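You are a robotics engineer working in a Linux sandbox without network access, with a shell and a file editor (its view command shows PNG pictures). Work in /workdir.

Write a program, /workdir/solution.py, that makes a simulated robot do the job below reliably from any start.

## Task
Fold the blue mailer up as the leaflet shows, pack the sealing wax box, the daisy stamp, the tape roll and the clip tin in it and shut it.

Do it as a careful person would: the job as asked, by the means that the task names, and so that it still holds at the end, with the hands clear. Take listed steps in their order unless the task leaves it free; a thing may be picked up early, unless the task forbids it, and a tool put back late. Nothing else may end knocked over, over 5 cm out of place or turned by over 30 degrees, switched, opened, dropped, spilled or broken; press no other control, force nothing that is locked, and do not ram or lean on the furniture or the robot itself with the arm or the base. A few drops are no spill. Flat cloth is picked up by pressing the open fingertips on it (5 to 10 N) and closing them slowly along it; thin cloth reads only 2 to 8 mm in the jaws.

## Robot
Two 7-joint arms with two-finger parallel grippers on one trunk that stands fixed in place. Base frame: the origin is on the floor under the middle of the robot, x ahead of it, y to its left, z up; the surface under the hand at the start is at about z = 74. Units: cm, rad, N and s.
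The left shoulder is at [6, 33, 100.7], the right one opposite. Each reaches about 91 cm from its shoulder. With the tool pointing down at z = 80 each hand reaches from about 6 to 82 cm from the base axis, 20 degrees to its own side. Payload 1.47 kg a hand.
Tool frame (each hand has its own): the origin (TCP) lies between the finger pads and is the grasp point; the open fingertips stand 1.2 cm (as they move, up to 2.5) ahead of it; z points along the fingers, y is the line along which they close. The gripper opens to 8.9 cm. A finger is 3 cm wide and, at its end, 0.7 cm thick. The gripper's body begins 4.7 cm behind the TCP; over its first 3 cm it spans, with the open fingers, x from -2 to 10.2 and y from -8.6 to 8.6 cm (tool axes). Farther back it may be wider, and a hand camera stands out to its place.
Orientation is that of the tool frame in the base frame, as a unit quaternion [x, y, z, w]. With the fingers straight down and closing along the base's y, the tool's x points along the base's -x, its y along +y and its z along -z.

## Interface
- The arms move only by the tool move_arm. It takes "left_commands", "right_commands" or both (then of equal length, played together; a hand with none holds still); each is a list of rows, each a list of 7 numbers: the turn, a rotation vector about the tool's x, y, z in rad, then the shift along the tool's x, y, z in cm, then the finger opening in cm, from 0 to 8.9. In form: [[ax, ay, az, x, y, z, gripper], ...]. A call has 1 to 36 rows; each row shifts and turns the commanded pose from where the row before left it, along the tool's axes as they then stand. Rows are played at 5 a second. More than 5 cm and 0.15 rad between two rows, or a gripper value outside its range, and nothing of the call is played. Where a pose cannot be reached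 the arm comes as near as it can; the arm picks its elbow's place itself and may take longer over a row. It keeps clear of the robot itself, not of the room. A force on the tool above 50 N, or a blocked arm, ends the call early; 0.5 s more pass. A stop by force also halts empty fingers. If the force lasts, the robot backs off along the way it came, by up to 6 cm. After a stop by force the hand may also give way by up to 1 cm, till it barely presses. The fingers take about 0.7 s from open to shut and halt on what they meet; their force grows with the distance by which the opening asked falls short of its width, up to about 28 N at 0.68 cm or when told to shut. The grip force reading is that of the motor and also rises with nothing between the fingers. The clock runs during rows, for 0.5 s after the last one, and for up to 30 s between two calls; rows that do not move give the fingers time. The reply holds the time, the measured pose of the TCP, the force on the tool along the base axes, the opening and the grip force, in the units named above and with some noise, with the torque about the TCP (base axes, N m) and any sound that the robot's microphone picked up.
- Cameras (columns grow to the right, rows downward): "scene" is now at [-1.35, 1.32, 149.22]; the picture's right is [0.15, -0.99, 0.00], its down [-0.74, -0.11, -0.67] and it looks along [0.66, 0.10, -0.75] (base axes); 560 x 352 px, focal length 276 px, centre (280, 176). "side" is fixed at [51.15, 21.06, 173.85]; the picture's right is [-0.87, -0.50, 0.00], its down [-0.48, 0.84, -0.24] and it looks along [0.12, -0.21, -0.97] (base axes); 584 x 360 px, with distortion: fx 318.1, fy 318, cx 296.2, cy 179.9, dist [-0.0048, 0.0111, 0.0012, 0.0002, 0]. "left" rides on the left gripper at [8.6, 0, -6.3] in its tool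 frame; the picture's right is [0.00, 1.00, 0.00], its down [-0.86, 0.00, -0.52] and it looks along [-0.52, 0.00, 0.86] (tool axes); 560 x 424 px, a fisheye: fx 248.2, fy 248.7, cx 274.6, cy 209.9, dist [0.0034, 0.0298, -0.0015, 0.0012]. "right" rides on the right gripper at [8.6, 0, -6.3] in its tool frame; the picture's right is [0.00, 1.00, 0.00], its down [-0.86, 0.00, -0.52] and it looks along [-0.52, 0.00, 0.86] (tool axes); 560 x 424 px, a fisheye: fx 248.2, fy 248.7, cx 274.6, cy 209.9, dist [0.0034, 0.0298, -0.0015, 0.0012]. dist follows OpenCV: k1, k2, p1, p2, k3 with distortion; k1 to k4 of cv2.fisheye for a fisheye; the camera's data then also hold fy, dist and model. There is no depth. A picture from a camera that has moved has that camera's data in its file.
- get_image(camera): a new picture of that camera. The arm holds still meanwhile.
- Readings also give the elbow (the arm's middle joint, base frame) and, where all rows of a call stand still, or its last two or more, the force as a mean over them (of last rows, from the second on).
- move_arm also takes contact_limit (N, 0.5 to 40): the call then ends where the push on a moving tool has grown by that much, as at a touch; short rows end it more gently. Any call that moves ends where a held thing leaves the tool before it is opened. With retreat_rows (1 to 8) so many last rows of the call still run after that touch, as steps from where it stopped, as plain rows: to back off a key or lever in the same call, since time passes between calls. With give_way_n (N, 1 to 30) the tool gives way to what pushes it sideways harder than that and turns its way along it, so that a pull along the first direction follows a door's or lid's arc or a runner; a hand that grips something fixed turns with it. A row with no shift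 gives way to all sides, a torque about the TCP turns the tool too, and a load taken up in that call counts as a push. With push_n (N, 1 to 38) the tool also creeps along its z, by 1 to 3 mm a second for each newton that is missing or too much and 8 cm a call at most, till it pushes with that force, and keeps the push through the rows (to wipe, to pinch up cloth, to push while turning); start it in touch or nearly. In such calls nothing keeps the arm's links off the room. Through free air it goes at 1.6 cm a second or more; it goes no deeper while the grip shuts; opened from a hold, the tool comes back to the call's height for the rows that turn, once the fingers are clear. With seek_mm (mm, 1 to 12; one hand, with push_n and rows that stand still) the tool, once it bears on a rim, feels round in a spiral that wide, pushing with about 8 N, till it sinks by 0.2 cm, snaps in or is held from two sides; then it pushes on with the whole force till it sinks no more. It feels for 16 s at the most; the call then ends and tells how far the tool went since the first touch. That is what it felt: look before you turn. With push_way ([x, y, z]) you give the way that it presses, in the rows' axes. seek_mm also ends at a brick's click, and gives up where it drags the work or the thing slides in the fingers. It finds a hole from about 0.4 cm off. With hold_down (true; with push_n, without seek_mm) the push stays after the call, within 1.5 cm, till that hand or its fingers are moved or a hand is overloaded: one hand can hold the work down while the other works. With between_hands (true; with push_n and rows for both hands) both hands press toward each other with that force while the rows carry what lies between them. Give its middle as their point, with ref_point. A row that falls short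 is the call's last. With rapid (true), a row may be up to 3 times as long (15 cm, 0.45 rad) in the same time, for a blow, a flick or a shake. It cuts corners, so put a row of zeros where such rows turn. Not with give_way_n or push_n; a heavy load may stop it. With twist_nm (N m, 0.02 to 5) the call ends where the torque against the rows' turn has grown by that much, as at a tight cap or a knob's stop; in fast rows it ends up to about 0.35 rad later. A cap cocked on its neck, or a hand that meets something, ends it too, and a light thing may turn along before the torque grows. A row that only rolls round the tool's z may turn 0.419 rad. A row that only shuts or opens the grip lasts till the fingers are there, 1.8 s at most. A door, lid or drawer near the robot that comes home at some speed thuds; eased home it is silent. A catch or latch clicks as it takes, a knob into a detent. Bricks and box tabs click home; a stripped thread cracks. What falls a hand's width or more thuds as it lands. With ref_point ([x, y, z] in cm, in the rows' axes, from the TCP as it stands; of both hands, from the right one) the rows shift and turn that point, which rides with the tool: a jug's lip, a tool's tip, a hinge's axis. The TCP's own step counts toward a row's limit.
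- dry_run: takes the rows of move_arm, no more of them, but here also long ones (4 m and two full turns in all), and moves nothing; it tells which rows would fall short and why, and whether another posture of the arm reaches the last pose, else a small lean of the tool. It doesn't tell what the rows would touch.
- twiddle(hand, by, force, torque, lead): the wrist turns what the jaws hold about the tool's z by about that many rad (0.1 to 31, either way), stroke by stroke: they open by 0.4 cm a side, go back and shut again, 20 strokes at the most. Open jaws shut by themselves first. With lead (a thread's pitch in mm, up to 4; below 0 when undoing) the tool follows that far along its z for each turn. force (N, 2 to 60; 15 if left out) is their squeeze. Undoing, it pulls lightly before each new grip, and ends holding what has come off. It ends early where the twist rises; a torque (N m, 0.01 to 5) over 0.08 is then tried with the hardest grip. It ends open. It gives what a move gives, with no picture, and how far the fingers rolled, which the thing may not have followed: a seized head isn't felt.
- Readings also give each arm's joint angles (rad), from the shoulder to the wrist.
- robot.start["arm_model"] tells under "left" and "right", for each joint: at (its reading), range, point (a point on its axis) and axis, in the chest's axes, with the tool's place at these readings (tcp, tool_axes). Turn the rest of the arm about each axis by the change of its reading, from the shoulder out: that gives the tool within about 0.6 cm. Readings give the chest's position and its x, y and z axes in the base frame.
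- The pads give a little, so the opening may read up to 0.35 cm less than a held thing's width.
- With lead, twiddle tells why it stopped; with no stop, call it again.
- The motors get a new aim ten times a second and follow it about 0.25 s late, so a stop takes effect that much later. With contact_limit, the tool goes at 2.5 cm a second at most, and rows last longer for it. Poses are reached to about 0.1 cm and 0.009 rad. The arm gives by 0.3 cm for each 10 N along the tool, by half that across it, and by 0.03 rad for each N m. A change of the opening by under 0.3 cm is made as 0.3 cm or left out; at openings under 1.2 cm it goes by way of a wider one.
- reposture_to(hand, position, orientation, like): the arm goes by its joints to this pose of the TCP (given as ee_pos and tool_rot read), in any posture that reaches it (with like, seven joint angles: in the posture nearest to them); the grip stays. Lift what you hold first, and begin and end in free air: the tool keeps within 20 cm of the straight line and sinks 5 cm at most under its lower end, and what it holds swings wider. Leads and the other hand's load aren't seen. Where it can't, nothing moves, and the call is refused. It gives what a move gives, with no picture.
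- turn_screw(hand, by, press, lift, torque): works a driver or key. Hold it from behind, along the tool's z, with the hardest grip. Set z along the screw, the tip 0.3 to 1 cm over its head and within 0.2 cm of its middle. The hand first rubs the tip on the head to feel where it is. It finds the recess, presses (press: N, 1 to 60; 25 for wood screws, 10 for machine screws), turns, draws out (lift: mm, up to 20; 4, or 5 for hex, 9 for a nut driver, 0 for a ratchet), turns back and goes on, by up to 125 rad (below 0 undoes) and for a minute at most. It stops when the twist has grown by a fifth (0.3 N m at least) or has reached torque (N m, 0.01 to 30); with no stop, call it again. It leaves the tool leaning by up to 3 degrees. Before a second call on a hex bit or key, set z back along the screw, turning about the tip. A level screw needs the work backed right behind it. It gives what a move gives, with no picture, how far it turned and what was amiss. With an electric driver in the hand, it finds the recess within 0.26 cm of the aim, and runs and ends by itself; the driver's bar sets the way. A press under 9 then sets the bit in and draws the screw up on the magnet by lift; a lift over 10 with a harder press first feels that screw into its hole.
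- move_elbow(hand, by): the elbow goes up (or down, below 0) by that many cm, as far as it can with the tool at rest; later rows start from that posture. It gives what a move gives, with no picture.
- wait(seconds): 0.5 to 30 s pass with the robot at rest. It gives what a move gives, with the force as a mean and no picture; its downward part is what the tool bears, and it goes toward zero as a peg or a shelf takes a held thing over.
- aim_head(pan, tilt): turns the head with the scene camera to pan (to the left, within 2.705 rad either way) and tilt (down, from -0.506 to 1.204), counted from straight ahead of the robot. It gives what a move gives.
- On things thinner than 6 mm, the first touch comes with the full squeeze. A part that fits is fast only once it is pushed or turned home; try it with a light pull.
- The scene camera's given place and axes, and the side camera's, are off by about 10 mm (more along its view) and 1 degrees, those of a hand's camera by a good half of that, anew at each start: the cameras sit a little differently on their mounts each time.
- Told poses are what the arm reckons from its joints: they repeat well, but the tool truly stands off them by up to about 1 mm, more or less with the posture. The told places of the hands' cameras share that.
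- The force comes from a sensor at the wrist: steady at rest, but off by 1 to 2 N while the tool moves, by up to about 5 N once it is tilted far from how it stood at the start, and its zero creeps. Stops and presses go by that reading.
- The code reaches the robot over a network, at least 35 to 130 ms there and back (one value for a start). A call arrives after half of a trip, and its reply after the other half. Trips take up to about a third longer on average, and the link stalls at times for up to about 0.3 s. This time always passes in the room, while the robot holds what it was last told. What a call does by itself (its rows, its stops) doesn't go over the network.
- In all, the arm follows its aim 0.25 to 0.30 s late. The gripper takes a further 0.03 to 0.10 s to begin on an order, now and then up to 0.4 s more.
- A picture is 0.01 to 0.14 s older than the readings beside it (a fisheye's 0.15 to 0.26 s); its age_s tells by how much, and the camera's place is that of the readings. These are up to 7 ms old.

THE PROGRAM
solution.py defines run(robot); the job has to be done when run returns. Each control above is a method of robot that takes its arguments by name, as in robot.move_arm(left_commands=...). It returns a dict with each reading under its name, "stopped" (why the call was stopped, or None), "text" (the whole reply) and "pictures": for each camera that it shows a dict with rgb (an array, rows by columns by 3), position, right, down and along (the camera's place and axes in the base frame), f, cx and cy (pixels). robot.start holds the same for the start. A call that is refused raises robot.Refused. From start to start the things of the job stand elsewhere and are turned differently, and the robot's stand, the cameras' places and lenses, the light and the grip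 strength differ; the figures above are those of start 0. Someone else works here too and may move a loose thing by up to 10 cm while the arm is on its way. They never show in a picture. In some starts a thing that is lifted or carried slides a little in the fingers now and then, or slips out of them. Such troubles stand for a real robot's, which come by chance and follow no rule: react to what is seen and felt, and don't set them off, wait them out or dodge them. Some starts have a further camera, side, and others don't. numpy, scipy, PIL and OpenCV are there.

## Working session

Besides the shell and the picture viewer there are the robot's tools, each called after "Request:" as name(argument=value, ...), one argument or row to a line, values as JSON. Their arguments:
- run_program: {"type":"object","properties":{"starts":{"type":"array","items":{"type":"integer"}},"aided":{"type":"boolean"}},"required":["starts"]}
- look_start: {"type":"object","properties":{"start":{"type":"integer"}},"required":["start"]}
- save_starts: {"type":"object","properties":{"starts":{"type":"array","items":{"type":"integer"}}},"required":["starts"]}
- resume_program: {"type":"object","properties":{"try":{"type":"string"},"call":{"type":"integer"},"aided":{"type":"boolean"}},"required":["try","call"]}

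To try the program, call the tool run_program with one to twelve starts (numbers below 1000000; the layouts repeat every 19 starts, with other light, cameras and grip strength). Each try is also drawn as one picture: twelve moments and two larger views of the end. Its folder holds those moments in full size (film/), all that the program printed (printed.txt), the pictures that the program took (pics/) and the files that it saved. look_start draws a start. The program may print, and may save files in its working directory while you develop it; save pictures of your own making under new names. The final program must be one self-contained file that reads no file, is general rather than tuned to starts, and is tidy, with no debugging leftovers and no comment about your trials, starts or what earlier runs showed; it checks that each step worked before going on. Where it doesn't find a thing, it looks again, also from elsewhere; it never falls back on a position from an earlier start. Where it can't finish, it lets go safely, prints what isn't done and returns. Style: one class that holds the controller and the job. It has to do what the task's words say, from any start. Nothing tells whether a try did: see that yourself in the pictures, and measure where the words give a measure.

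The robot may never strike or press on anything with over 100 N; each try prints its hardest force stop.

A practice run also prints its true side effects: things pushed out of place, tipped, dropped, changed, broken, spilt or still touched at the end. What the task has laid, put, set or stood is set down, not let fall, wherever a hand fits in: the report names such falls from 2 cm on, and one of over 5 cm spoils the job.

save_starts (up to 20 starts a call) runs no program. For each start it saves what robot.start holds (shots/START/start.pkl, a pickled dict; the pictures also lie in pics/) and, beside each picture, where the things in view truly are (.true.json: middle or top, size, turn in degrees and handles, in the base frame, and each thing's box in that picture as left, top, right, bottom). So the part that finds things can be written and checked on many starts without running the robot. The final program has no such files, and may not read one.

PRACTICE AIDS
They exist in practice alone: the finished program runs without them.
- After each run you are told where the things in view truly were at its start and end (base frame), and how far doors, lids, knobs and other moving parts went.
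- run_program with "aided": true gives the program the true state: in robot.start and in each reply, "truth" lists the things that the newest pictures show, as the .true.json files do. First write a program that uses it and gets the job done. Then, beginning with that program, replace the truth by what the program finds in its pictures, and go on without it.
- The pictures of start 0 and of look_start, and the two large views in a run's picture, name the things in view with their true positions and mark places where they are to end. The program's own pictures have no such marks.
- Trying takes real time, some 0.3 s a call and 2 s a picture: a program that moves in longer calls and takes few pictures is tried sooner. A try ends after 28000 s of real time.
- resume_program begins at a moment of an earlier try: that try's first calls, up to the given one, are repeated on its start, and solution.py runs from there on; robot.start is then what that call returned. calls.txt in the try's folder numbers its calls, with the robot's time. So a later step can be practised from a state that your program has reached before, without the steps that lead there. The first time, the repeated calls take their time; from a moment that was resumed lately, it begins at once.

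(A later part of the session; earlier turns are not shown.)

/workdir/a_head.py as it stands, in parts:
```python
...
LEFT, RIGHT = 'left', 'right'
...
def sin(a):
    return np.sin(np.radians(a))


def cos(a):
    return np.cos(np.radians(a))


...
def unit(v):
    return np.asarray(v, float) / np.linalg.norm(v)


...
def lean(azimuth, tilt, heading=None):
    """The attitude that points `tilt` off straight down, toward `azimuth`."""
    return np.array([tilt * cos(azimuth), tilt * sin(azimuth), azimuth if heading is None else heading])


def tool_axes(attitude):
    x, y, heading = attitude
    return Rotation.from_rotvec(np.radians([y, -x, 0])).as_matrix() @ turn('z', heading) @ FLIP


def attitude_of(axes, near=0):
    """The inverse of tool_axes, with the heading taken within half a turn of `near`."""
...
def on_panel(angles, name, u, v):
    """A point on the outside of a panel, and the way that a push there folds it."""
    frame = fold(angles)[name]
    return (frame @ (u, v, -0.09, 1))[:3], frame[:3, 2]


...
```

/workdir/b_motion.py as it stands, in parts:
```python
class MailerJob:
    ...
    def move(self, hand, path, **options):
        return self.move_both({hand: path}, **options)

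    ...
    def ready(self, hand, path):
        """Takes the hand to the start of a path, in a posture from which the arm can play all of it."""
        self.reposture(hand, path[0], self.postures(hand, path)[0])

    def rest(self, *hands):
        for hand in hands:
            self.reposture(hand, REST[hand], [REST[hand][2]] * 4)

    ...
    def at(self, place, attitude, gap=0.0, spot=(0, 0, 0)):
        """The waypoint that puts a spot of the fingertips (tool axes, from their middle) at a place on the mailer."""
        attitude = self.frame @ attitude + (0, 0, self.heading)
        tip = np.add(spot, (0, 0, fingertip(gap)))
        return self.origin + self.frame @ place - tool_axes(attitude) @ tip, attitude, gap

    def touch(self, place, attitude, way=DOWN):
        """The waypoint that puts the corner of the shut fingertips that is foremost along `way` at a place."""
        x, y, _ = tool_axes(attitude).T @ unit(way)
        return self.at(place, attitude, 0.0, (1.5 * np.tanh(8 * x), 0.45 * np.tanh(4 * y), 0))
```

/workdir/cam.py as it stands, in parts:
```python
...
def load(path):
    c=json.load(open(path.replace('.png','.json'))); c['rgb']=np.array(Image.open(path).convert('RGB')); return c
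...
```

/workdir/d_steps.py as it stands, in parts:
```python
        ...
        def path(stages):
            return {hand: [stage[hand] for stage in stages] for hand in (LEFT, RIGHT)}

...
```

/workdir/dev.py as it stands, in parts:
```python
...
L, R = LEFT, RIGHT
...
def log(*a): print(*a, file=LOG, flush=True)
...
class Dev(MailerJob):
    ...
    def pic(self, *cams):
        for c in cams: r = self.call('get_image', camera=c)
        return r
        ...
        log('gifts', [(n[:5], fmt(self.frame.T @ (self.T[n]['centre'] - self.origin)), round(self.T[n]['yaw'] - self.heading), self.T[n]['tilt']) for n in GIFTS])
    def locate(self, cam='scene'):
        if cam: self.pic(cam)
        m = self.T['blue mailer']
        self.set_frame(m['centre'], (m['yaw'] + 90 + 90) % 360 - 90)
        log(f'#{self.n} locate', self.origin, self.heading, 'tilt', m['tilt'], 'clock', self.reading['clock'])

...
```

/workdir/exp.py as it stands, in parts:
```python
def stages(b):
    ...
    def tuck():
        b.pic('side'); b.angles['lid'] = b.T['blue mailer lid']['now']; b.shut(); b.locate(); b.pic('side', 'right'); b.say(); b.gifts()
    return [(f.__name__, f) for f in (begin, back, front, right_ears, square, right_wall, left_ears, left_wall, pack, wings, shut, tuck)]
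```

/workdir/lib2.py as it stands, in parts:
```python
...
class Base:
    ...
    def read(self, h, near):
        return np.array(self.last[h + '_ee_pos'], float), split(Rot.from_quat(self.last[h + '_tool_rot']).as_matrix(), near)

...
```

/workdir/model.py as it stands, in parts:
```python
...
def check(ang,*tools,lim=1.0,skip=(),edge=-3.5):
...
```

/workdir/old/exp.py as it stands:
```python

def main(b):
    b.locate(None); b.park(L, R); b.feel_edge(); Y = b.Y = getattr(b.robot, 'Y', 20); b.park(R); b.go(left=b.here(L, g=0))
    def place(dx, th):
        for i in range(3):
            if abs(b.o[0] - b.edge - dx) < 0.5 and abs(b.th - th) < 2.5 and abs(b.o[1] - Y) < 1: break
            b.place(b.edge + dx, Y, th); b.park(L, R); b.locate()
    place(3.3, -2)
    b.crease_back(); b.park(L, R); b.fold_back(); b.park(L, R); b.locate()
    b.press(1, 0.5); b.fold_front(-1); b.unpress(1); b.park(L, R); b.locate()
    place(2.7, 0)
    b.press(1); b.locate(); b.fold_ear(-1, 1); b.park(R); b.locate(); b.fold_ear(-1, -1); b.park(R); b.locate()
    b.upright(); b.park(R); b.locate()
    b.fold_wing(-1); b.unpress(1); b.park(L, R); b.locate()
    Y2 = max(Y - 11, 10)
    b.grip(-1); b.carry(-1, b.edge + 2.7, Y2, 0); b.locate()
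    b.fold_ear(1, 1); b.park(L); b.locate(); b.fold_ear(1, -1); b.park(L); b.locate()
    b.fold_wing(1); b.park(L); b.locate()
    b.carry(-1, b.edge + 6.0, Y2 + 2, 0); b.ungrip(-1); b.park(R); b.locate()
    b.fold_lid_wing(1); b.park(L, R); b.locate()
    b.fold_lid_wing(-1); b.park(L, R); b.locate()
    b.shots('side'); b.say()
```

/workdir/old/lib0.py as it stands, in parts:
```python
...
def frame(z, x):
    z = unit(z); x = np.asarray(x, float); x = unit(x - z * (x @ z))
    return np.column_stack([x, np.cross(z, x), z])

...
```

```bash
cd /workdir && ./lg | cut -c1-200
```

```text
== /workdir/runs/048_start12
== tuck after call 192
#194 shut ready r [1.0 0.6 -0.5 1.1 0.2 1.3 2.2] off 0.0 cost [0.0 0.0 0.0 0.0 0.0 0.0 0.0 0.3 0.7] 
#195 shut: R[-7.9 0.1 6.7] F[0.3 0.4 0.3] | [0.0 0.0 0.1] y0 t0 lid 86
#196 shut ready l [-0.3 0.6 0.4 1.5 0.5 1.1 0.8] off 0.0 cost [0.0 0.0 0.0 0.0 0.0 0.0 0.0 0.2 0.2] 
#197 shut: L[7.1 -0.0 6.0] F[0.9 0.9 -1.0] | [0.0 0.0 0.1] y0 t0 
#198 shut: L[5.6 -0.1 5.9] F[2.3 1.8 1.0] | [-0.3 -0.1 0.1] y0 t0 
#199 shut: R[-7.8 0.1 5.7] F[0.9 -0.7 3.4] | [-0.1 -0.1 0.1] y0 t0 tuck flap 11, lid 88
#199 L: L[5.9 -0.1 5.9] F[2.0 1.1 1.6] | [-0.1 -0.1 0.1] y0 t0 
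#200 shut: R[-8.0 0.2 5.1] F[0.5 -0.4 4.5] | [-0.1 -0.1 0.1] y0 t0 tuck flap 23
#200 L: L[5.9 -0.1 5.9] F[1.6 0.7 1.4] | [-0.1 -0.1 0.1] y0 t0 
#201 shut: R[-7.7 0.2 4.6] F[-0.7 -0.8 6.2] | [-0.1 -0.1 0.1] y0 t0 tuck flap 35, back 91
#201 L: L[5.9 -0.1 5.9] F[1.5 0.4 1.8] | [-0.1 -0.1 0.1] y0 t0 
#202 shut: R[-7.5 0.2 4.3] F[-4.2 -1.3 6.2] | [-0.1 -0.1 0.1] y0 t0 tuck flap 45
#202 L: L[5.9 -0.1 5.9] F[1.7 0.6 1.5] | [-0.1 -0.1 0.1] y0 t0 
#203 shut: R[-7.1 0.2 4.6] F[-5.3 0.2 1.3] | [0.2 0.0 0.1] y0 t0 tuck flap 43
#203 L: L[6.0 0.0 6.0] F[4.8 0.7 1.4] | [0.2 0.0 0.1] y0 t0 
#204 shut: R[-6.2 0.1 5.8] F[-0.6 -0.1 0.0] | [0.1 -0.1 0.1] y0 t0 tuck flap 23
#204 L: L[6.0 0.0 6.0] F[3.2 1.0 2.1] | [0.1 -0.1 0.1] y0 t0 
#205 shut: R[-5.7 0.1 7.0] F[-0.1 0.3 0.0] | [0.1 -0.1 0.1] y0 t0 lid 82
#205 L: L[6.0 -0.0 6.0] F[2.8 0.8 2.6] | [0.1 -0.1 0.1] y0 t0 
#206 shut: R[-5.1 0.1 8.0] F[-0.5 0.1 0.1] | [0.1 -0.1 0.1] y0 t0 tuck flap 21, lid 78
#206 L: L[6.0 -0.0 6.0] F[3.1 0.8 2.2] | [0.1 -0.1 0.1] y0 t0 
#207 shut: R[-4.6 0.0 8.0] F[0.0 0.0 0.2] | [0.1 -0.1 0.1] y0 t0 
#207 L: L[6.0 -0.0 6.0] F[2.5 0.9 2.6] | [0.1 -0.1 0.1] y0 t0 
#208 shut: R[-4.8 0.1 6.9] F[-0.2 0.4 0.1] | [0.1 -0.1 0.1] y0 t0 lid 84
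#208 L: L[6.0 -0.0 6.0] F[2.4 0.8 2.3] | [0.1 -0.1 0.1] y0 t0 
#209 shut: R[-5.0 0.1 6.2] F[1.2 0.4 1.9] | [0.1 -0.1 0.1] y0 t0 lid 88
#209 L: L[5.9 -0.0 6.0] F[2.5 1.1 2.4] | [0.1 -0.1 0.1] y0 t0 
#210 shut: R[-2.9 0.1 10.1] F[-0.1 0.5 0.1] | [-0.0 -0.1 0.1] y0 t0 tuck flap 20, lid 64
#211 shut: R[-3.0 0.1 6.1] F[-0.5 0.1 2.1] | [-0.0 -0.1 0.1] y0 t0 lid 88, tuck flap 17
   !! stopped in row 17 (right hand): the force on the tool changed by as much as was asked; the commanded pose now lies on the row's line, as far along as the tool got []
#212 shut: R[-3.3 0.0 20.0] F[0.1 0.6 -0.4] | [-0.0 -0.1 0.1] y0 t0 lid 59
#213 shut: L[8.1 8.2 18.0] F[1.0 0.7 -0.8] | [-0.0 -0.1 0.1] y0 t0 lid 55
#216 locate [58.4  8.4 74. ] 0.0 tilt 0 clock 504.7
#218 : L[-16.5 27.6 27.5] F[0.7 -0.4 -0.1] R[-13.4 -16.4 27.5] F[0.0 0.2 -0.5] | [0.0 0.0 0.1] y0 t0 
gifts [('seali', '[0.3 -4.6 1.2]', -178, 0), ('daisy', '[-2.3 -0.8 1.3]', -179, 0), ('tape ', '[-2.1 4.1 1.2]', 81, 0), ('clip ', '[2.3 2.0 1.2]', 98, 0)]
```

```bash
cd /workdir
cat > tmp/chk.py <<'EOF'
import sys; sys.path.insert(0,'/workdir')
import numpy as np, model as m, cv2
exec(open('/workdir/a_head.py').read())
base=dict(front=90,back=90,earfL=90,earfR=90,earbL=90,earbR=90,outerL=90,outerR=90,topL=90,topR=90,innerL=90,innerR=90,wingL=96,wingR=96)
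def ridge(az,t,slope=40):
    z=tool_axes(lean(az,t))[:,2]; n=np.array([sin(slope),0,cos(slope)])
    x=unit(np.cross(z,n)); x*=np.sign(x[0]); M=np.c_[x,np.cross(z,x),z]
    return np.array([5.69,0,5.78]),M,0,(0,0.45*np.tanh(4*(M.T@-n)[1]),0)
def knee(lid,tuck,tilt,hd,az=15):
    att=lean(az,tilt,hd+az); M=tool_axes(att); s=1 if hd==0 else -1
    if lid+tuck-90<tilt: return on_panel({'back':90,'lid':lid,'tuck':tuck},'tuck',26.9,0)[0],M,0,(0,0,0)
    return on_panel({'back':90,'lid':lid,'tuck':tuck},'tuck',25.3,0)[0],M,0,(1.5*s,0,0)
for az,t,sl in ((-90,35,48),(-105,35,48)):
  Lt=ridge(az,t,sl); print(az,t,attitude_of(Lt[1]).round(0),Lt[1][:,0].round(2))
  for hd in (0,180):
    for lid,tk,tilt in ((55,22,55),(47,50,55),(45,80,55),(45,100,55),(48,112,45),(58,112,28),(67,108,15)):
        print('  ',hd,lid,tk,m.check({**base,'lid':lid,'tuck':tk},knee(lid,tk,tilt,hd),Lt,edge=-9.5).replace('1pad+/back 0.5, ','').replace('1pad-/back 0.1, ',''))
EOF
python3 tmp/chk.py
```

```text
-90 35 [  0. -35.  63.] [ 0.46  0.73 -0.51]
   0 55 22 0pad+/tuck X0.1, 0pad-/tuck 0.1, 1pad+/lid 0.5, 1pad-/lid 0.1, hands 8.6
   0 47 50 0pad+/tuck X0.0, 0pad-/tuck 0.1, 1pad+/lid 0.5, 1pad-/lid 0.0, 1link-/lid 0.3, 1body/lid 0.8, 1body/wingL 0.9, hands 8.0
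   0 45 80 0pad+/tuck 0.0, 0pad-/tuck 0.1, 1pad+/lid 0.5, 1pad-/lid 0.0, 1link-/lid 0.2, 1body/lid 0.7, 1body/wingL 0.7, hands 6.8
   0 45 100 0pad+/tuck X0.1, 0pad-/tuck 0.1, 1pad+/lid 0.5, 1pad-/lid 0.0, 1link-/lid 0.2, 1body/lid 0.7, 1body/wingL 0.7, hands 5.9
   0 48 112 0pad+/tuck X0.0, 0pad-/tuck 0.1, 1pad+/lid 0.5, 1pad-/lid 0.0, 1link-/lid 0.4, 1body/lid 0.9, 1body/wingL 0.9, hands 5.9
   0 58 112 0pad+/tuck X0.1, 0pad-/tuck 0.1, 1pad+/lid 0.5, 1pad-/lid 0.1, hands 2.9
   0 67 108 0pad+/front 0.3, 0pad+/lid 1.0, 0pad+/tuck X0.1, 0pad-/front 0.4, 0pad-/tuck 0.1, 1pad+/lid 0.5, 1pad-/lid 0.1, hands 0.3
   180 55 22 0pad+/tuck 0.1, 0pad-/tuck X0.1, 1pad+/lid 0.5, 1pad-/lid 0.1, hands 8.6
   180 47 50 0pad+/tuck 0.1, 0pad-/tuck X0.1, 1pad+/lid 0.5, 1pad-/lid 0.0, 1link-/lid 0.3, 1body/lid 0.8, 1body/wingL 0.9, hands 8.0
   180 45 80 0pad+/tuck 0.1, 0pad-/tuck 0.0, 1pad+/lid 0.5, 1pad-/lid 0.0, 1link-/lid 0.2, 1body/lid 0.7, 1body/wingL 0.7, hands 6.8
   180 45 100 0pad+/tuck 0.1, 0pad-/tuck X0.1, 1pad+/lid 0.5, 1pad-/lid 0.0, 1link-/lid 0.2, 1body/lid 0.7, 1body/wingL 0.7, hands 5.9
   180 48 112 0pad+/tuck 0.1, 0pad-/tuck X0.0, 1pad+/lid 0.5, 1pad-/lid 0.0, 1link-/lid 0.4, 1body/lid 0.9, 1body/wingL 0.9, hands 5.9
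   180 58 112 0pad+/tuck 0.1, 0pad-/tuck X0.1, 1pad+/lid 0.5, 1pad-/lid 0.1, hands 6.9
   180 67 108 0pad+/front 0.4, 0pad+/tuck 0.1, 0pad-/front 0.3, 0pad-/lid 1.0, 0pad-/tuck X0.1, 1pad+/lid 0.5, 1pad-/lid 0.1, hands 4.9
-105 35 [ -9. -34.  58.] [ 0.49  0.68 -0.55]
   0 55 22 0pad+/tuck X0.1, 0pad-/tuck 0.1, 1pad+/lid 0.5, 1pad-/lid 0.1, hands 9.9
   0 47 50 0pad+/tuck X0.0, 0pad-/tuck 0.1, 1pad+/lid 0.5, 1pad-/lid 0.1, hands 9.1
   0 45 80 0pad+/tuck 0.0, 0pad-/tuck 0.1, 1pad+/lid 0.5, 1pad-/lid 0.1, hands 8.0
   0 45 100 0pad+/tuck X0.1, 0pad-/tuck 0.1, 1pad+/lid 0.5, 1pad-/lid 0.1, hands 7.2
   0 48 112 0pad+/tuck X0.0, 0pad-/tuck 0.1, 1pad+/lid 0.5, 1pad-/lid 0.1, hands 7.2
   0 58 112 0pad+/tuck X0.1, 0pad-/tuck 0.1, 1pad+/lid 0.5, 1pad-/lid 0.1, hands 4.3
   0 67 108 0pad+/front 0.3, 0pad+/lid 1.0, 0pad+/tuck X0.1, 0pad-/front 0.4, 0pad-/tuck 0.1, 1pad+/lid 0.5, 1pad-/lid 0.1, hands 1.8
   180 55 22 0pad+/tuck 0.1, 0pad-/tuck X0.1, 1pad+/lid 0.5, 1pad-/lid 0.1, hands 9.9
   180 47 50 0pad+/tuck 0.1, 0pad-/tuck X0.1, 1pad+/lid 0.5, 1pad-/lid 0.1, hands 9.1
   180 45 80 0pad+/tuck 0.1, 0pad-/tuck 0.0, 1pad+/lid 0.5, 1pad-/lid 0.1, hands 8.0
   180 45 100 0pad+/tuck 0.1, 0pad-/tuck X0.1, 1pad+/lid 0.5, 1pad-/lid 0.1, hands 7.2
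   180 48 112 0pad+/tuck 0.1, 0pad-/tuck X0.0, 1pad+/lid 0.5, 1pad-/lid 0.1, hands 7.2
   180 58 112 0pad+/tuck 0.1, 0pad-/tuck X0.1, 1pad+/lid 0.5, 1pad-/lid 0.1, hands 8.2
   180 67 108 0pad+/front 0.4, 0pad+/tuck 0.1, 0pad-/front 0.3, 0pad-/lid 1.0, 0pad-/tuck X0.1, 1pad+/lid 0.5, 1pad-/lid 0.1, hands 6.3
```

```bash
cd /workdir && cat > f_shut.py <<'EOF'

    # ---- Shutting

    def on_tuck(self, lid, tuck, tilt, edge=False, off=0):
        """The right fingertips against the tuck flap's outside or end-on against its edge, at these angles of lid and flap."""
        place, way = on_panel({'back': 90, 'lid': lid, 'tuck': tuck}, 'tuck', 26.9 if edge else 25.4, 0)
        attitude = lean(10, tilt, 190)
        spot = 0 if edge else -1.5 if lid + tuck - 90 > tilt - 8 else 1.5
        return self.at(place - off * tool_axes(attitude)[:, 2], attitude, 0, (spot, 0, 0))

    def shut(self):
        """Brings the lid down, bends the tuck flap over the front wall, guides it in behind it and presses the lid home."""
        def ridge(u, up=0):
            return self.at((5.69 + u, 0.7 * up, 5.78 + up), lean(-102, 35, 58), 0, (0, -0.45, 0))

        def top(z):
            return self.touch((-3.6, 0, z), lean(10, 12, 190))

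        start = self.angles['lid'] - 6
        down = [self.on_tuck(start, 0, 8, off=8)] + [self.on_tuck(lid, 0, 15) for lid in np.linspace(start, 87, 7)]
        bend = [self.on_tuck(88, 15, 20), self.on_tuck(88, 30, 45), self.on_tuck(87, 48, 55)]
        back = [self.on_tuck(88, 20, 45, off=1), self.on_tuck(70, 20, 55, True, 2), self.on_tuck(55, 22, 55, True, 1.5)]
        knee = [self.on_tuck(*angles, 55, True) for angles in ((55, 22), (50, 45), (47, 65), (45, 85), (45, 100))]
        swing = [self.on_tuck(*angles) for angles in ((46, 114, 50), (53, 116, 35), (60, 116, 22), (67, 112, 12))]
        press = [self.on_tuck(67, 98, 12, off=0.8), self.on_tuck(67, 95, 12, off=8), top(14), top(10)]
        self.ready(RIGHT, down + bend + back + knee + swing + press + [top(5), top(20)])
        self.move(RIGHT, down, step=1.5)
        self.angles['lid'] = 88
        self.ready(LEFT, [ridge(2, 12), ridge(2), ridge(0), ridge(2, 12)])
        self.move(LEFT, [ridge(2, 1), ridge(1.2)])
        self.move(LEFT, [ridge(-0.3)], step=0.4)
        for waypoint in bend + back + knee + swing + press:
            self.move(RIGHT, [waypoint], step=0.6)
        self.move(RIGHT, [top(5)], step=0.3, contact_limit=7)
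        self.move(RIGHT, [top(8), top(20)], step=1.5)
        self.move(LEFT, [ridge(2, 1), ridge(2, 12)], step=2)
        self.rest(LEFT, RIGHT)
EOF
./mk 047 tuck
```

```text
runs/047_start12 == tuck after call 192
```

Request:
resume_program(
  try="047_start12",
  call=192,
  aided=true,
)

```text
start 12: the program ran to its end; ended at 522 s after 35 calls; force stops 0; side effects: none; picture: runs/049_start12/film.png
truly, at the start (base frame, cm): blue mailer middle [59.0, 17.5, 74.1], turned -72.0 degrees; sealing wax box middle [56.3, -18.9, 75.4], turned 168.0 degrees; blue mailer inside top [59.4, 17.7, 74.2], turned -72.0 degrees; daisy stamp middle [67.8, -12.3, 75.5], turned 75.0 degrees; tape roll middle [66.7, -20.3, 75.4], turned 82.0 degrees; clip tin middle [56.9, -10.9, 75.4], turned 97.0 degrees; gift tray middle [61.3, -15.5, 74.6], turned 82.0 degrees; blue mailer front wall middle [51.0, 14.9, 74.1], turned to 0.0 degrees (shut 90.0, open 0.0); blue mailer left front ear middle [47.6, 25.7, 74.1], turned to -0.0 degrees (shut 90.0, open 0.0); blue mailer right front ear middle [54.6, 4.2, 74.1], turned to -0.0 degrees (shut 90.0, open 0.0); blue mailer left outer wall middle [55.3, 28.9, 74.1], turned to -0.0 degrees (shut 90.0, open 0.0); blue mailer right inner wall middle [64.6, 0.4, 74.1], turned to 0.0 degrees (shut 90.0, open 0.0); blue mailer left wall top middle [54.3, 31.8, 74.1], turned to 0.0 degrees (shut 90.0, open 0.0); blue mailer right wall top middle [63.7, 3.3, 74.1], turned to 0.0 degrees (shut 90.0, open 0.0); blue mailer right outer wall middle [62.7, 6.2, 74.1], turned to -0.0 degrees (shut 90.0, open 0.0); blue mailer left inner wall middle [53.4, 34.7, 74.1], turned to 0.0 degrees (shut 90.0, open 0.0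)
truly, at the end (base frame, cm): blue mailer middle [58.5, 8.5, 74.1], turned -90.0 degrees; sealing wax box middle [58.8, 3.9, 75.2], turned -179.0 degrees; daisy stamp middle [56.3, 7.8, 75.3], turned -179.0 degrees; tape roll middle [56.5, 12.6, 75.2], turned 80.0 degrees; blue mailer tuck flap middle [52.4, 8.5, 84.9], turned to 56.0 degrees (shut 90.0, open 0.0); blue mailer right lid wing middle [58.1, 0.5, 81.2], turned to 95.7 degrees (shut 90.0, open 0.0); blue mailer right wall top middle [58.5, -0.3, 79.8], turned to 89.9 degrees (shut 90.0, open 0.0); blue mailer lid middle [59.4, 8.5, 82.8], turned to 55.2 degrees (shut 90.0, open 0.0); blue mailer right outer wall middle [58.5, -0.6, 77.0], turned to 89.6 degrees (shut 90.0, open 0.0); blue mailer right inner wall middle [58.5, -0.1, 77.0], turned to 90.2 degrees (shut 90.0, open 0.0); blue mailer front wall middle [52.9, 8.5, 76.9], turned to 90.8 degrees (shut 90.0, open 0.0); blue mailer left lid wing middle [58.0, 16.6, 81.2], turned to 95.7 degrees (shut 90.0, open 0.0); blue mailer left wall top middle [58.4, 17.4, 79.8], turned to 87.8 degrees (shut 90.0, open 0.0); gift tray middle [61.3, -15.5, 74.6], turned 82.0 degrees; blue mailer left outer wall middle [58.4, 17.6, 77.0], turned to 89.6 degrees (shut 90.0, open 0.0); blue mailer back wall middle [64.0, 8.5, 77.0], turned to 91.3 degrees (shut 90.0, open 0.0)
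truly, parts that move: blue mailer front wall turns from 90 (shut) to 0 (open) degrees: 0 at the start, 0 to 91.4 on the way, 90.8 at the end; blue mailer left front ear turns from 90 (shut) to 0 (open) degrees: -0 at the start, -0 to 89.7 on the way, 89.6 at the end; blue mailer right front ear turns from 90 (shut) to 0 (open) degrees: -0 at the start, -0 to -0 on the way, -0 at the end; blue mailer left outer wall turns from 90 (shut) to 0 (open) degrees: -0 at the start, -0 to 89.6 on the way, 89.6 at the end; blue mailer right inner wall turns from 90 (shut) to 0 (open) degrees: 0 at the start, 0 to 90.3 on the way, 90.2 at the end; blue mailer left wall top turns from 90 (shut) to 0 (open) degrees: 0 at the start, 0 to 87.9 on the way, 87.8 at the end; blue mailer right wall top turns from 90 (shut) to 0 (open) degrees: 0 at the start, 0 to 90 on the way, 89.9 at the end; blue mailer right outer wall turns from 90 (shut) to 0 (open) degrees: -0 at the start, -0 to 89.6 on the way, 89.6 at the end
```

```bash
cd /workdir && ./lg | cut -c1-200
```

```text
== /workdir/runs/049_start12
== tuck after call 192
#194 shut ready r [0.4 0.6 0.5 1.2 -0.4 1.3 -2.4] off 0.0 cost [0.0 0.0 0.0 0.0 0.0 0.0 0.0 0.3 0.3] 
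#195 shut: R[-7.2 0.3 6.9] F[0.1 0.4 0.3] | [0.0 0.0 0.1] y0 t0 lid 86
#196 shut ready l [-0.3 0.7 0.5 1.3 0.3 1.3 1.0] off 0.0 cost [0.0 0.0 0.0 0.0 0.0 0.0 0.0 0.2 0.2] 
#197 shut: L[7.3 -0.2 5.8] F[1.0 0.6 -0.7] | [0.0 0.0 0.1] y0 t0 
#198 shut: L[5.9 -0.3 5.9] F[3.1 1.0 0.6] | [0.0 0.0 0.1] y0 t0 
#199 shut: R[-9.9 -0.2 4.9] F[0.2 0.5 1.9] | [-0.2 0.0 0.1] y0 t0 tuck flap 17, lid 88
#200 shut: R[-7.3 0.3 5.5] F[-3.2 0.6 1.5] | [-0.1 0.0 0.1] y0 t0 tuck flap 31
#201 shut: R[-6.7 0.3 5.2] F[-2.3 1.3 2.5] | [-0.1 0.0 0.1] y0 t0 tuck flap 49, back 91
#202 shut: R[-8.1 0.2 6.8] F[-0.2 0.8 -0.1] | [-0.1 0.0 0.1] y0 t0 tuck flap 25, lid 83
#203 shut: R[-11.1 -0.2 10.6] F[-0.1 0.5 0.0] | [-0.1 0.0 0.1] y0 t0 lid 58, tuck flap 22
#204 shut: R[-9.2 -0.1 13.9] F[-0.4 0.4 -0.3] | [-0.1 0.0 0.1] y0 t0 
#205 shut: R[-8.1 0.1 13.0] F[-3.3 -0.3 0.7] | [-0.2 0.0 0.1] y0 t0 tuck flap 36, lid 55
#206 shut: R[-7.8 0.1 12.1] F[-3.9 -0.2 1.0] | [-0.2 0.0 0.1] y0 t0 tuck flap 51
#207 shut: R[-7.0 0.1 11.1] F[-2.8 1.4 0.5] | [-0.2 0.0 0.1] y0 t0 tuck flap 69, lid 51
#208 shut: R[-5.9 0.1 10.0] F[-2.2 0.5 0.0] | [-0.2 0.0 0.1] y0 t0 tuck flap 88
#209 shut: R[-5.0 0.1 9.2] F[-3.5 1.1 1.3] | [-0.2 0.0 0.1] y0 t0 tuck flap 110
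#210 shut: R[-4.4 -0.0 8.6] F[-2.7 1.4 1.0] | [-0.2 0.0 0.1] y0 t0 tuck flap 131, lid 54
#211 shut: R[-4.9 -0.2 7.7] F[-1.9 0.8 0.3] | [-0.2 0.0 0.1] y0 t0 lid 57
#212 shut: R[-5.3 -0.2 6.9] F[-2.0 0.0 0.5] | [-0.2 0.0 0.1] y0 t0 tuck flap 127, lid 60
#213 shut: R[-5.8 -0.2 5.9] F[-1.1 0.1 0.3] | [-0.2 0.0 0.1] y0 t0 tuck flap 122, lid 65
#214 shut: R[-6.8 -0.2 6.9] F[-0.5 0.8 -0.2] | [-0.2 0.0 0.1] y0 t0 tuck flap 106, lid 60
#215 shut: R[-8.4 -0.5 13.9] F[-0.1 0.2 -0.3] | [-0.2 0.0 0.1] y0 t0 lid 52, tuck flap 71
#216 shut: R[-2.2 0.3 14.2] F[-0.3 0.4 -0.1] | [-0.2 0.0 0.1] y0 t0 
#217 shut: R[-2.1 0.2 10.3] F[0.0 0.6 0.0] | [-0.2 0.0 0.1] y0 t0 lid 64
#218 shut: R[-2.2 0.3 6.4] F[-0.2 0.2 0.9] | [-0.2 0.0 0.1] y0 t0 lid 87, tuck flap 56
   !! stopped in row 16 (right hand): the force on the tool changed by as much as was asked; the commanded pose now lies on the row's line, as far along as the tool got []
#219 shut: R[-2.3 0.2 20.3] F[0.0 0.6 -0.4] | [-0.2 0.0 0.1] y0 t0 lid 56
#220 shut: L[8.0 8.2 17.8] F[1.2 1.0 -1.2] | [-0.2 0.0 0.1] y0 t0 
#223 locate [58.5  8.5 74. ] 0.0 tilt 0 clock 521.7
#225 : L[-16.5 27.5 27.6] F[0.6 -0.4 0.1] R[-13.5 -16.5 27.6] F[0.1 0.4 0.0] | [0.0 0.0 0.1] y0 t0 
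gifts [('seali', '[0.3 -4.6 1.2]', -179, 0), ('daisy', '[-2.2 -0.7 1.3]', -179, 0), ('tape ', '[-2.0 4.1 1.2]', 80, 0), ('clip ', '[2.3 2.0 1.2]', 98, 0)]
```

```bash
cd /workdir && python3 - <<'EOF'
import json,glob,numpy as np,collections
D=collections.defaultdict(list)
for f in glob.glob('shots/*/pics/*.true.json')+glob.glob('runs/*/pics/*.true.json'):
    d=json.load(open(f)); T={t['name']:t for t in (d if isinstance(d,list) else d['things'])}
    m=T.get('blue mailer')
    if not m or any(abs(t.get('now',0))>0.2 for t in T.values()): continue
    a=np.radians(m['yaw']+90); R=np.array([[np.cos(a),np.sin(a),0],[-np.sin(a),np.cos(a),0],[0,0,1]])
    for n,t in T.items():
        if 'pivot' in t: D[n].append(np.r_[R@(np.array(t['pivot'])-[*m['centre'][:2],74]),R@(np.array(t['centre'])-[*m['centre'][:2],74])])
np.set_printoptions(precision=2,suppress=True)
for n,v in sorted(D.items()): print(n,len(v),np.mean(v,0),np.std(v,0).max().round(2))
EOF
ls runs/049_start12/pics
```

```text
blue mailer back wall 56 [5.6  0.02 0.1  8.45 0.01 0.1 ] 0.07
blue mailer front wall 76 [-5.6   0.    0.1  -8.42  0.    0.1 ] 0.05
blue mailer left back ear 24 [ 8.52  8.86  0.1   8.31 11.32  0.1 ] 0.08
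blue mailer left front ear 76 [-8.52  8.83  0.1  -8.31 11.3   0.1 ] 0.07
blue mailer left inner wall 40 [-0.02 15.28  0.1  -0.02 18.08  0.1 ] 0.1
blue mailer left outer wall 76 [-0.    9.1   0.1  -0.02 11.96  0.1 ] 0.08
blue mailer left wall top 68 [-0.03 14.8   0.1  -0.03 15.03  0.1 ] 0.1
blue mailer right back ear 16 [  8.48  -8.86   0.1    8.28 -11.3    0.1 ] 0.04
blue mailer right front ear 76 [ -8.48  -8.83   0.1   -8.28 -11.31   0.1 ] 0.06
blue mailer right inner wall 52 [  0.02 -15.25   0.1    0.03 -18.05   0.1 ] 0.08
blue mailer right outer wall 72 [  0.01  -9.07   0.1    0.01 -11.94   0.1 ] 0.07
blue mailer right wall top 72 [  0.01 -14.77   0.1    0.02 -15.01   0.1 ] 0.08
239_scene.json
239_scene.png
240_side.json
240_side.png
272_scene.json
272_scene.png
273_side.json
273_side.png
274_right.json
274_right.png
275_side.json
275_side.png
276_right.json
276_right.png
```

```bash
cd /workdir && python3 - <<'EOF'
s=open('dev.py').read()
s=s.replace("    def locate(self, cam='scene'):","""    def pivots(self):
        self.pic('side')
        for n, t in self.T.items():
            if 'pivot' in t: log(n, self.frame.T @ (t['pivot'] - self.origin), self.frame.T @ (t['centre'] - self.origin), t['now'], t['shut_open'], [self.frame.T @ (h - self.origin) for h in t.get('handles', [])])
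    def locate(self, cam='scene'):""")
open('dev.py','w').write(s)
s=open('exp.py').read()
s=s.replace("b.angles['lid'] = b.T['blue mailer lid']['now']; b.shut()","b.angles['lid'] = b.T['blue mailer lid']['now']; b.pivots(); b.shut()")
open('exp.py','w').write(s)
s=open('f_shut.py').read()
s=s.replace("self.on_tuck(55, 22, 55, True, 1.5)]","self.on_tuck(59, 22, 55, True, 1.5)]")
s=s.replace("((55, 22), (50, 45), (47, 65), (45, 85), (45, 100))","((58, 22), (54, 45), (51, 65), (49, 85), (49, 98))")
s=s.replace("((46, 114, 50), (53, 116, 35), (60, 116, 22), (67, 112, 12))","((49, 106, 45), (54, 106, 30), (60, 105, 15), (66.5, 103, 8))")
s=s.replace("[self.on_tuck(67, 98, 12, off=0.8), self.on_tuck(67, 95, 12, off=8), top(14), top(10)]","[self.on_tuck(66.5, 82, 8), self.on_tuck(67, 75, 8, off=8), top(14), top(10)]")
open('f_shut.py','w').write(s)
EOF
./mk 047 tuck
```

```text
runs/047_start12 == tuck after call 192
```

Request:
resume_program(
  try="047_start12",
  call=192,
  aided=true,
)

```text
start 12: the program ran to its end; ended at 523 s after 36 calls; force stops 0; side effects: none; picture: runs/050_start12/film.png
truly, at the start (base frame, cm): blue mailer middle [59.0, 17.5, 74.1], turned -72.0 degrees; sealing wax box middle [56.3, -18.9, 75.4], turned 168.0 degrees; blue mailer inside top [59.4, 17.7, 74.2], turned -72.0 degrees; daisy stamp middle [67.8, -12.3, 75.5], turned 75.0 degrees; tape roll middle [66.7, -20.3, 75.4], turned 82.0 degrees; clip tin middle [56.9, -10.9, 75.4], turned 97.0 degrees; gift tray middle [61.3, -15.5, 74.6], turned 82.0 degrees; blue mailer front wall middle [51.0, 14.9, 74.1], turned to 0.0 degrees (shut 90.0, open 0.0); blue mailer left front ear middle [47.6, 25.7, 74.1], turned to -0.0 degrees (shut 90.0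, open 0.0); blue mailer right front ear middle [54.6, 4.2, 74.1], turned to -0.0 degrees (shut 90.0, open 0.0); blue mailer left outer wall middle [55.3, 28.9, 74.1], turned to -0.0 degrees (shut 90.0, open 0.0); blue mailer right inner wall middle [64.6, 0.4, 74.1], turned to 0.0 degrees (shut 90.0, open 0.0); blue mailer left wall top middle [54.3, 31.8, 74.1], turned to 0.0 degrees (shut 90.0, open 0.0); blue mailer right wall top middle [63.7, 3.3, 74.1], turned to 0.0 degrees (shut 90.0, open 0.0); blue mailer right outer wall middle [62.7, 6.2, 74.1], turned to -0.0 degrees (shut 90.0, open 0.0); blue mailer left inner wall middle [53.4, 34.7, 74.1], turned to 0.0 degrees (shut 90.0, open 0.0)
truly, at the end (base frame, cm): blue mailer middle [58.4, 8.4, 74.1], turned -90.0 degrees; sealing wax box middle [58.7, 3.8, 75.2], turned -179.0 degrees; blue mailer inside top [58.8, 8.4, 74.2], turned -90.0 degrees; daisy stamp middle [56.2, 7.7, 75.3], turned -179.0 degrees; tape roll middle [56.5, 12.5, 75.2], turned 80.0 degrees; blue mailer right wall top middle [58.4, -0.4, 79.8], turned to 89.9 degrees (shut 90.0, open 0.0); blue mailer right lid wing middle [58.4, 0.4, 77.5], turned to 95.7 degrees (shut 90.0, open 0.0); blue mailer right outer wall middle [58.4, -0.7, 77.0], turned to 89.6 degrees (shut 90.0, open 0.0); blue mailer right inner wall middle [58.4, -0.2, 77.0], turned to 90.2 degrees (shut 90.0, open 0.0); blue mailer lid middle [58.5, 8.4, 79.6], turned to 91.5 degrees (shut 90.0, open 0.0); blue mailer front wall middle [52.8, 8.4, 76.9], turned to 89.4 degrees (shut 90.0, open 0.0); blue mailer tuck flap middle [53.0, 8.4, 76.8], turned to 88.0 degrees (shut 90.0, open 0.0); blue mailer left wall top middle [58.4, 17.3, 79.8], turned to 87.8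 degrees (shut 90.0, open 0.0); gift tray middle [61.3, -15.5, 74.6], turned 82.0 degrees; blue mailer left front ear middle [55.3, 17.3, 76.8], turned to 89.5 degrees (shut 90.0, open 0.0); blue mailer left outer wall middle [58.4, 17.5, 77.0], turned to 89.6 degrees (shut 90.0, open 0.0)
truly, parts that move: blue mailer front wall turns from 90 (shut) to 0 (open) degrees: 0 at the start, 0 to 91.4 on the way, 89.4 at the end; blue mailer left front ear turns from 90 (shut) to 0 (open) degrees: -0 at the start, -0 to 89.7 on the way, 89.5 at the end; blue mailer right front ear turns from 90 (shut) to 0 (open) degrees: -0 at the start, -0 to -0 on the way, -0 at the end; blue mailer left outer wall turns from 90 (shut) to 0 (open) degrees: -0 at the start, -0 to 89.6 on the way, 89.6 at the end; blue mailer right inner wall turns from 90 (shut) to 0 (open) degrees: 0 at the start, 0 to 90.3 on the way, 90.2 at the end; blue mailer left wall top turns from 90 (shut) to 0 (open) degrees: 0 at the start, 0 to 87.9 on the way, 87.8 at the end; blue mailer right wall top turns from 90 (shut) to 0 (open) degrees: 0 at the start, 0 to 90 on the way, 89.9 at the end; blue mailer right outer wall turns from 90 (shut) to 0 (open) degrees: -0 at the start, -0 to 89.6 on the way, 89.6 at the end
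```

```bash
cd /workdir && ./lg | cut -c1-200
```

```text
== /workdir/runs/050_start12
== tuck after call 192
blue mailer right lid wing [ 2.  -8.3  9.8] [ 0.2 -8.1  8.6] 95.8 [90.0, 0.0] [array([-2. , -7.9,  8.2])]
blue mailer right wall top [ 0.  -9.2  5.8] [ 0.  -8.9  5.8] 90.0 [90.0, 0.0] []
blue mailer tuck flap [-1.7 -0.1 14. ] [-3.4 -0.1 15.9] -0.3 [90.0, 0.0] [array([-4.6, -0.1, 17.2])]
blue mailer right front ear [-5.5 -8.9  3. ] [-3.1 -8.9  2.8] 89.5 [90.0, 0.0] [array([-1.1, -8.9,  2.4])]
blue mailer right outer wall [ 0.  -9.1  0.1] [ 0.  -9.2  3. ] 89.6 [90.0, 0.0] []
blue mailer right inner wall [ 0.  -8.7  5.8] [ 0.  -8.7  3. ] 90.3 [90.0, 0.0] [array([ 0. , -8.7,  1. ])]
blue mailer lid [5.6 0.  5.8] [1.9 0.  9.9] 40.8 [90.0, 0.0] []
blue mailer right back ear [ 5.6 -8.9  3. ] [ 3.1 -8.9  2.8] 89.5 [90.0, 0.0] [array([ 1.2, -8.9,  2.3])]
blue mailer left lid wing [2.  8.2 9.8] [0.2 8.  8.6] 95.7 [90.0, 0.0] [array([-2. ,  7.8,  8.2])]
blue mailer front wall [-5.6 -0.1  0.1] [-5.5 -0.1  2.9] 90.6 [90.0, 0.0] []
blue mailer back wall [5.6 0.  0.1] [5.6 0.  3. ] 90.7 [90.0, 0.0] []
blue mailer left wall top [0.  9.1 5.8] [0.  8.8 5.8] 87.9 [90.0, 0.0] []
blue mailer left back ear [5.6 8.8 3. ] [3.1 8.8 2.8] 89.5 [90.0, 0.0] [array([1.2, 8.8, 2.3])]
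blue mailer left inner wall [0.  8.6 5.8] [0.  8.6 3. ] 92.2 [90.0, 0.0] [array([0. , 8.6, 1. ])]
blue mailer left outer wall [0.  9.  0.1] [0.  9.1 3. ] 89.6 [90.0, 0.0] []
blue mailer left front ear [-9.9  8.9  3. ] [-7.4  9.   2.8] 89.8 [90.0, 0.0] [array([-5.5,  9. ,  2.4])]
#195 shut ready r [0.4 0.6 0.5 1.2 -0.4 1.3 -2.4] off 0.0 cost [0.0 0.0 0.0 0.0 0.0 0.0 0.0 0.3 0.3] 
#196 shut: R[-7.2 0.3 6.9] F[-0.3 0.5 0.4] | [0.0 0.0 0.1] y0 t0 lid 86
#197 shut ready l [-0.3 0.7 0.5 1.3 0.3 1.3 1.0] off 0.0 cost [0.0 0.0 0.0 0.0 0.0 0.0 0.0 0.2 0.2] 
#198 shut: L[7.2 -0.3 5.8] F[0.9 0.9 -0.6] | [0.0 0.0 0.1] y0 t0 
#199 shut: L[5.9 -0.2 6.0] F[2.5 1.8 0.7] | [0.0 -0.1 0.1] y0 t0 
#200 shut: R[-10.0 -0.1 5.0] F[0.3 0.2 2.2] | [-0.1 -0.1 0.1] y0 t0 tuck flap 15, lid 88
#201 shut: R[-7.4 0.3 5.6] F[-3.0 0.4 1.6] | [-0.1 -0.1 0.1] y0 t0 tuck flap 29
#202 shut: R[-6.9 0.4 5.2] F[-2.7 1.1 2.7] | [0.0 -0.1 0.1] y0 t0 tuck flap 46, back 91
#203 shut: R[-8.2 0.2 6.9] F[-0.2 0.6 0.1] | [-0.1 -0.1 0.1] y0 t0 tuck flap 23, lid 83
#204 shut: R[-11.1 -0.1 10.6] F[-0.2 0.5 -0.3] | [-0.2 -0.1 0.1] y0 t0 lid 56, tuck flap 20
#205 shut: R[-9.8 -0.1 12.9] F[-0.5 0.5 -0.5] | [-0.2 -0.1 0.1] y0 t0 
#206 shut: R[-8.6 0.2 12.4] F[-3.6 -0.5 1.2] | [-0.2 0.0 0.1] y0 t0 tuck flap 38, lid 52
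#207 shut: R[-8.3 0.2 11.3] F[-3.5 0.4 0.9] | [-0.2 0.0 0.1] y-1 t0 tuck flap 54, back 90
#208 shut: R[-7.4 0.2 10.3] F[-2.7 1.4 0.4] | [-0.2 0.0 0.1] y0 t0 tuck flap 73, lid 48
#209 shut: R[-6.2 0.2 9.2] F[-2.0 0.4 0.1] | [-0.2 0.0 0.1] y0 t0 tuck flap 93
#210 shut: R[-5.4 0.1 8.4] F[-2.2 0.3 0.0] | [-0.2 0.0 0.1] y0 t0 tuck flap 108
#211 shut: R[-5.2 -0.0 8.4] F[-1.9 1.5 0.2] | [-0.2 -0.1 0.1] y0 t0 tuck flap 114
#212 shut: R[-5.6 -0.1 7.9] F[-1.8 0.7 0.3] | [-0.2 -0.1 0.1] y0 t0 lid 54
#213 shut: R[-6.1 -0.2 7.2] F[-1.7 -0.8 0.2] | [-0.2 -0.1 0.1] y0 t0 lid 60
#214 shut: R[-6.4 -0.1 6.2] F[-1.6 -0.1 0.1] | [-0.2 -0.1 0.1] y0 t0 tuck flap 112, lid 66
#215 shut: R[-7.6 -0.1 6.7] F[-0.1 0.2 -0.3] | [-0.2 -0.1 0.1] y0 t0 tuck flap 103
#216 shut: R[-8.9 -0.4 14.9] F[0.0 0.4 -0.4] | [-0.2 -0.1 0.1] y0 t0 
#217 shut: R[-2.2 0.3 14.3] F[-0.2 0.5 -0.3] | [-0.3 -0.1 0.1] y0 t0 
#218 shut: R[-2.3 0.3 10.4] F[-0.1 0.3 -0.1] | [-0.3 -0.1 0.1] y0 t0 
#219 shut: R[-2.3 0.3 5.9] F[0.0 0.6 0.7] | [-0.3 -0.1 0.1] y0 t0 lid 92, tuck flap 88
   !! stopped in row 17 (right hand): the force on the tool changed by as much as was asked; the commanded pose now lies on the row's line, as far along as the tool got []
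#220 shut: R[-2.4 0.2 20.3] F[-0.1 0.3 -0.2] | [-0.3 -0.1 0.1] y0 t0 
#221 shut: L[8.0 8.2 17.9] F[1.0 0.5 -1.0] | [-0.3 -0.1 0.1] y0 t0 
#224 locate [58.4  8.4 74. ] 0.0 tilt 0 clock 522.7
#226 : L[-16.4 27.6 27.6] F[0.5 -0.2 -0.1] R[-13.4 -16.4 27.6] F[-0.2 0.4 -0.1] | [0.0 0.0 0.1] y0 t0 
gifts [('seali', '[0.3 -4.6 1.2]', -179, 0), ('daisy', '[-2.2 -0.7 1.3]', -179, 0), ('tape ', '[-1.9 4.1 1.2]', 80, 0), ('clip ', '[2.4 2.0 1.2]', 98, 0)]
```

View /workdir/runs/050_start12/film.png

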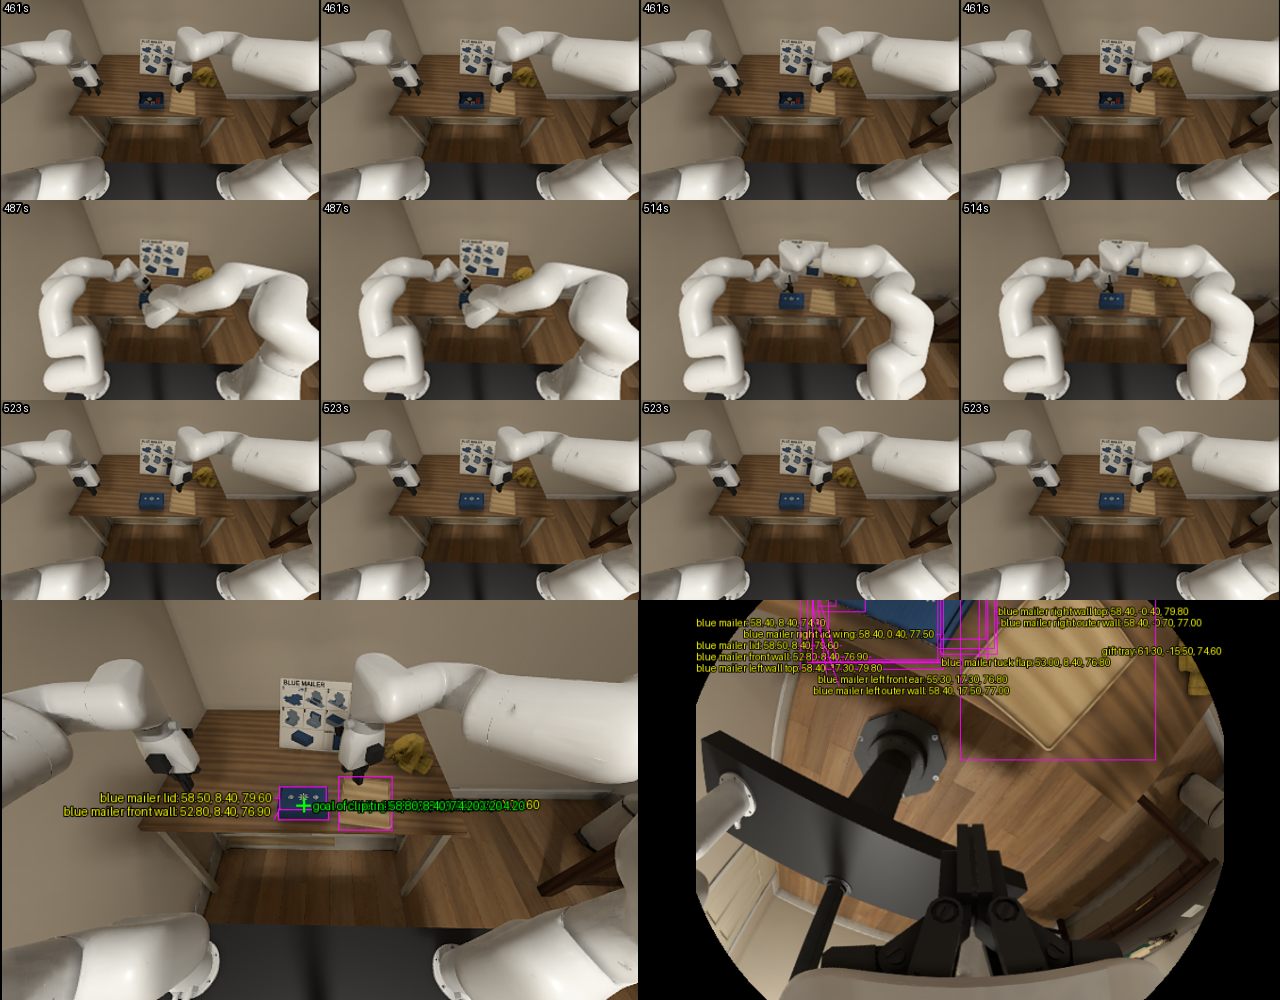

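```bash
cd /workdir
cat runs/050_start12/printed.txt | head -20
```

```text
(no output)
```

```bash
cd /workdir && python3 - <<'EOF'
import json,glob,numpy as np,pickle
from PIL import Image
M=Image.new('RGB',(5*300,4*190))
for i in range(19):
    st=pickle.load(open(f'shots/{i}/start.pkl','rb'))
    T={}
    for f in glob.glob(f'shots/{i}/pics/*.true.json'):
        d=json.load(open(f)); T.update({t['name']:t for t in (d if isinstance(d,list) else d['things'])})
    m,t=T['blue mailer'],T['gift tray']; c,s=abs(np.cos(np.radians(t['yaw']))),abs(np.sin(np.radians(t['yaw'])))
    TT=t['centre'][1]+(t['size'][0]*s+t['size'][1]*c)/2
    print(i,m['centre'],m['yaw']+90,t['centre'][:2],t['yaw'],round(TT,1),list(st['pictures']),st['head pan, tilt'],st['left_ee_pos'],st['right_ee_pos'])
    im=Image.open(f'shots/{i}/pics/000_scene.png').convert('RGB').crop((130,60,430,250)); M.paste(im,((i%5)*300,(i//5)*190))
M.save('tmp/a.png')
EOF
```

```text
0 [58.6, 23.9, 74.1] 2.0 [71.8, -14.1] -174.0 -1.2 ['scene', 'right', 'left', 'side'] [0.148, 0.843] [48.47, 22.51, 99.79] [58.0, -28.06, 100.08]
1 [59.1, 21.2, 74.1] 21.0 [63.4, -15.7] -163.0 -1.4 ['scene', 'right', 'left', 'side'] [-0.012, 0.881] [44.06, 14.07, 98.43] [55.21, -29.38, 97.98]Traceback (most recent call last):
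  File "<stdin>", line 9, in <module>
KeyError: 'gift tray'
```

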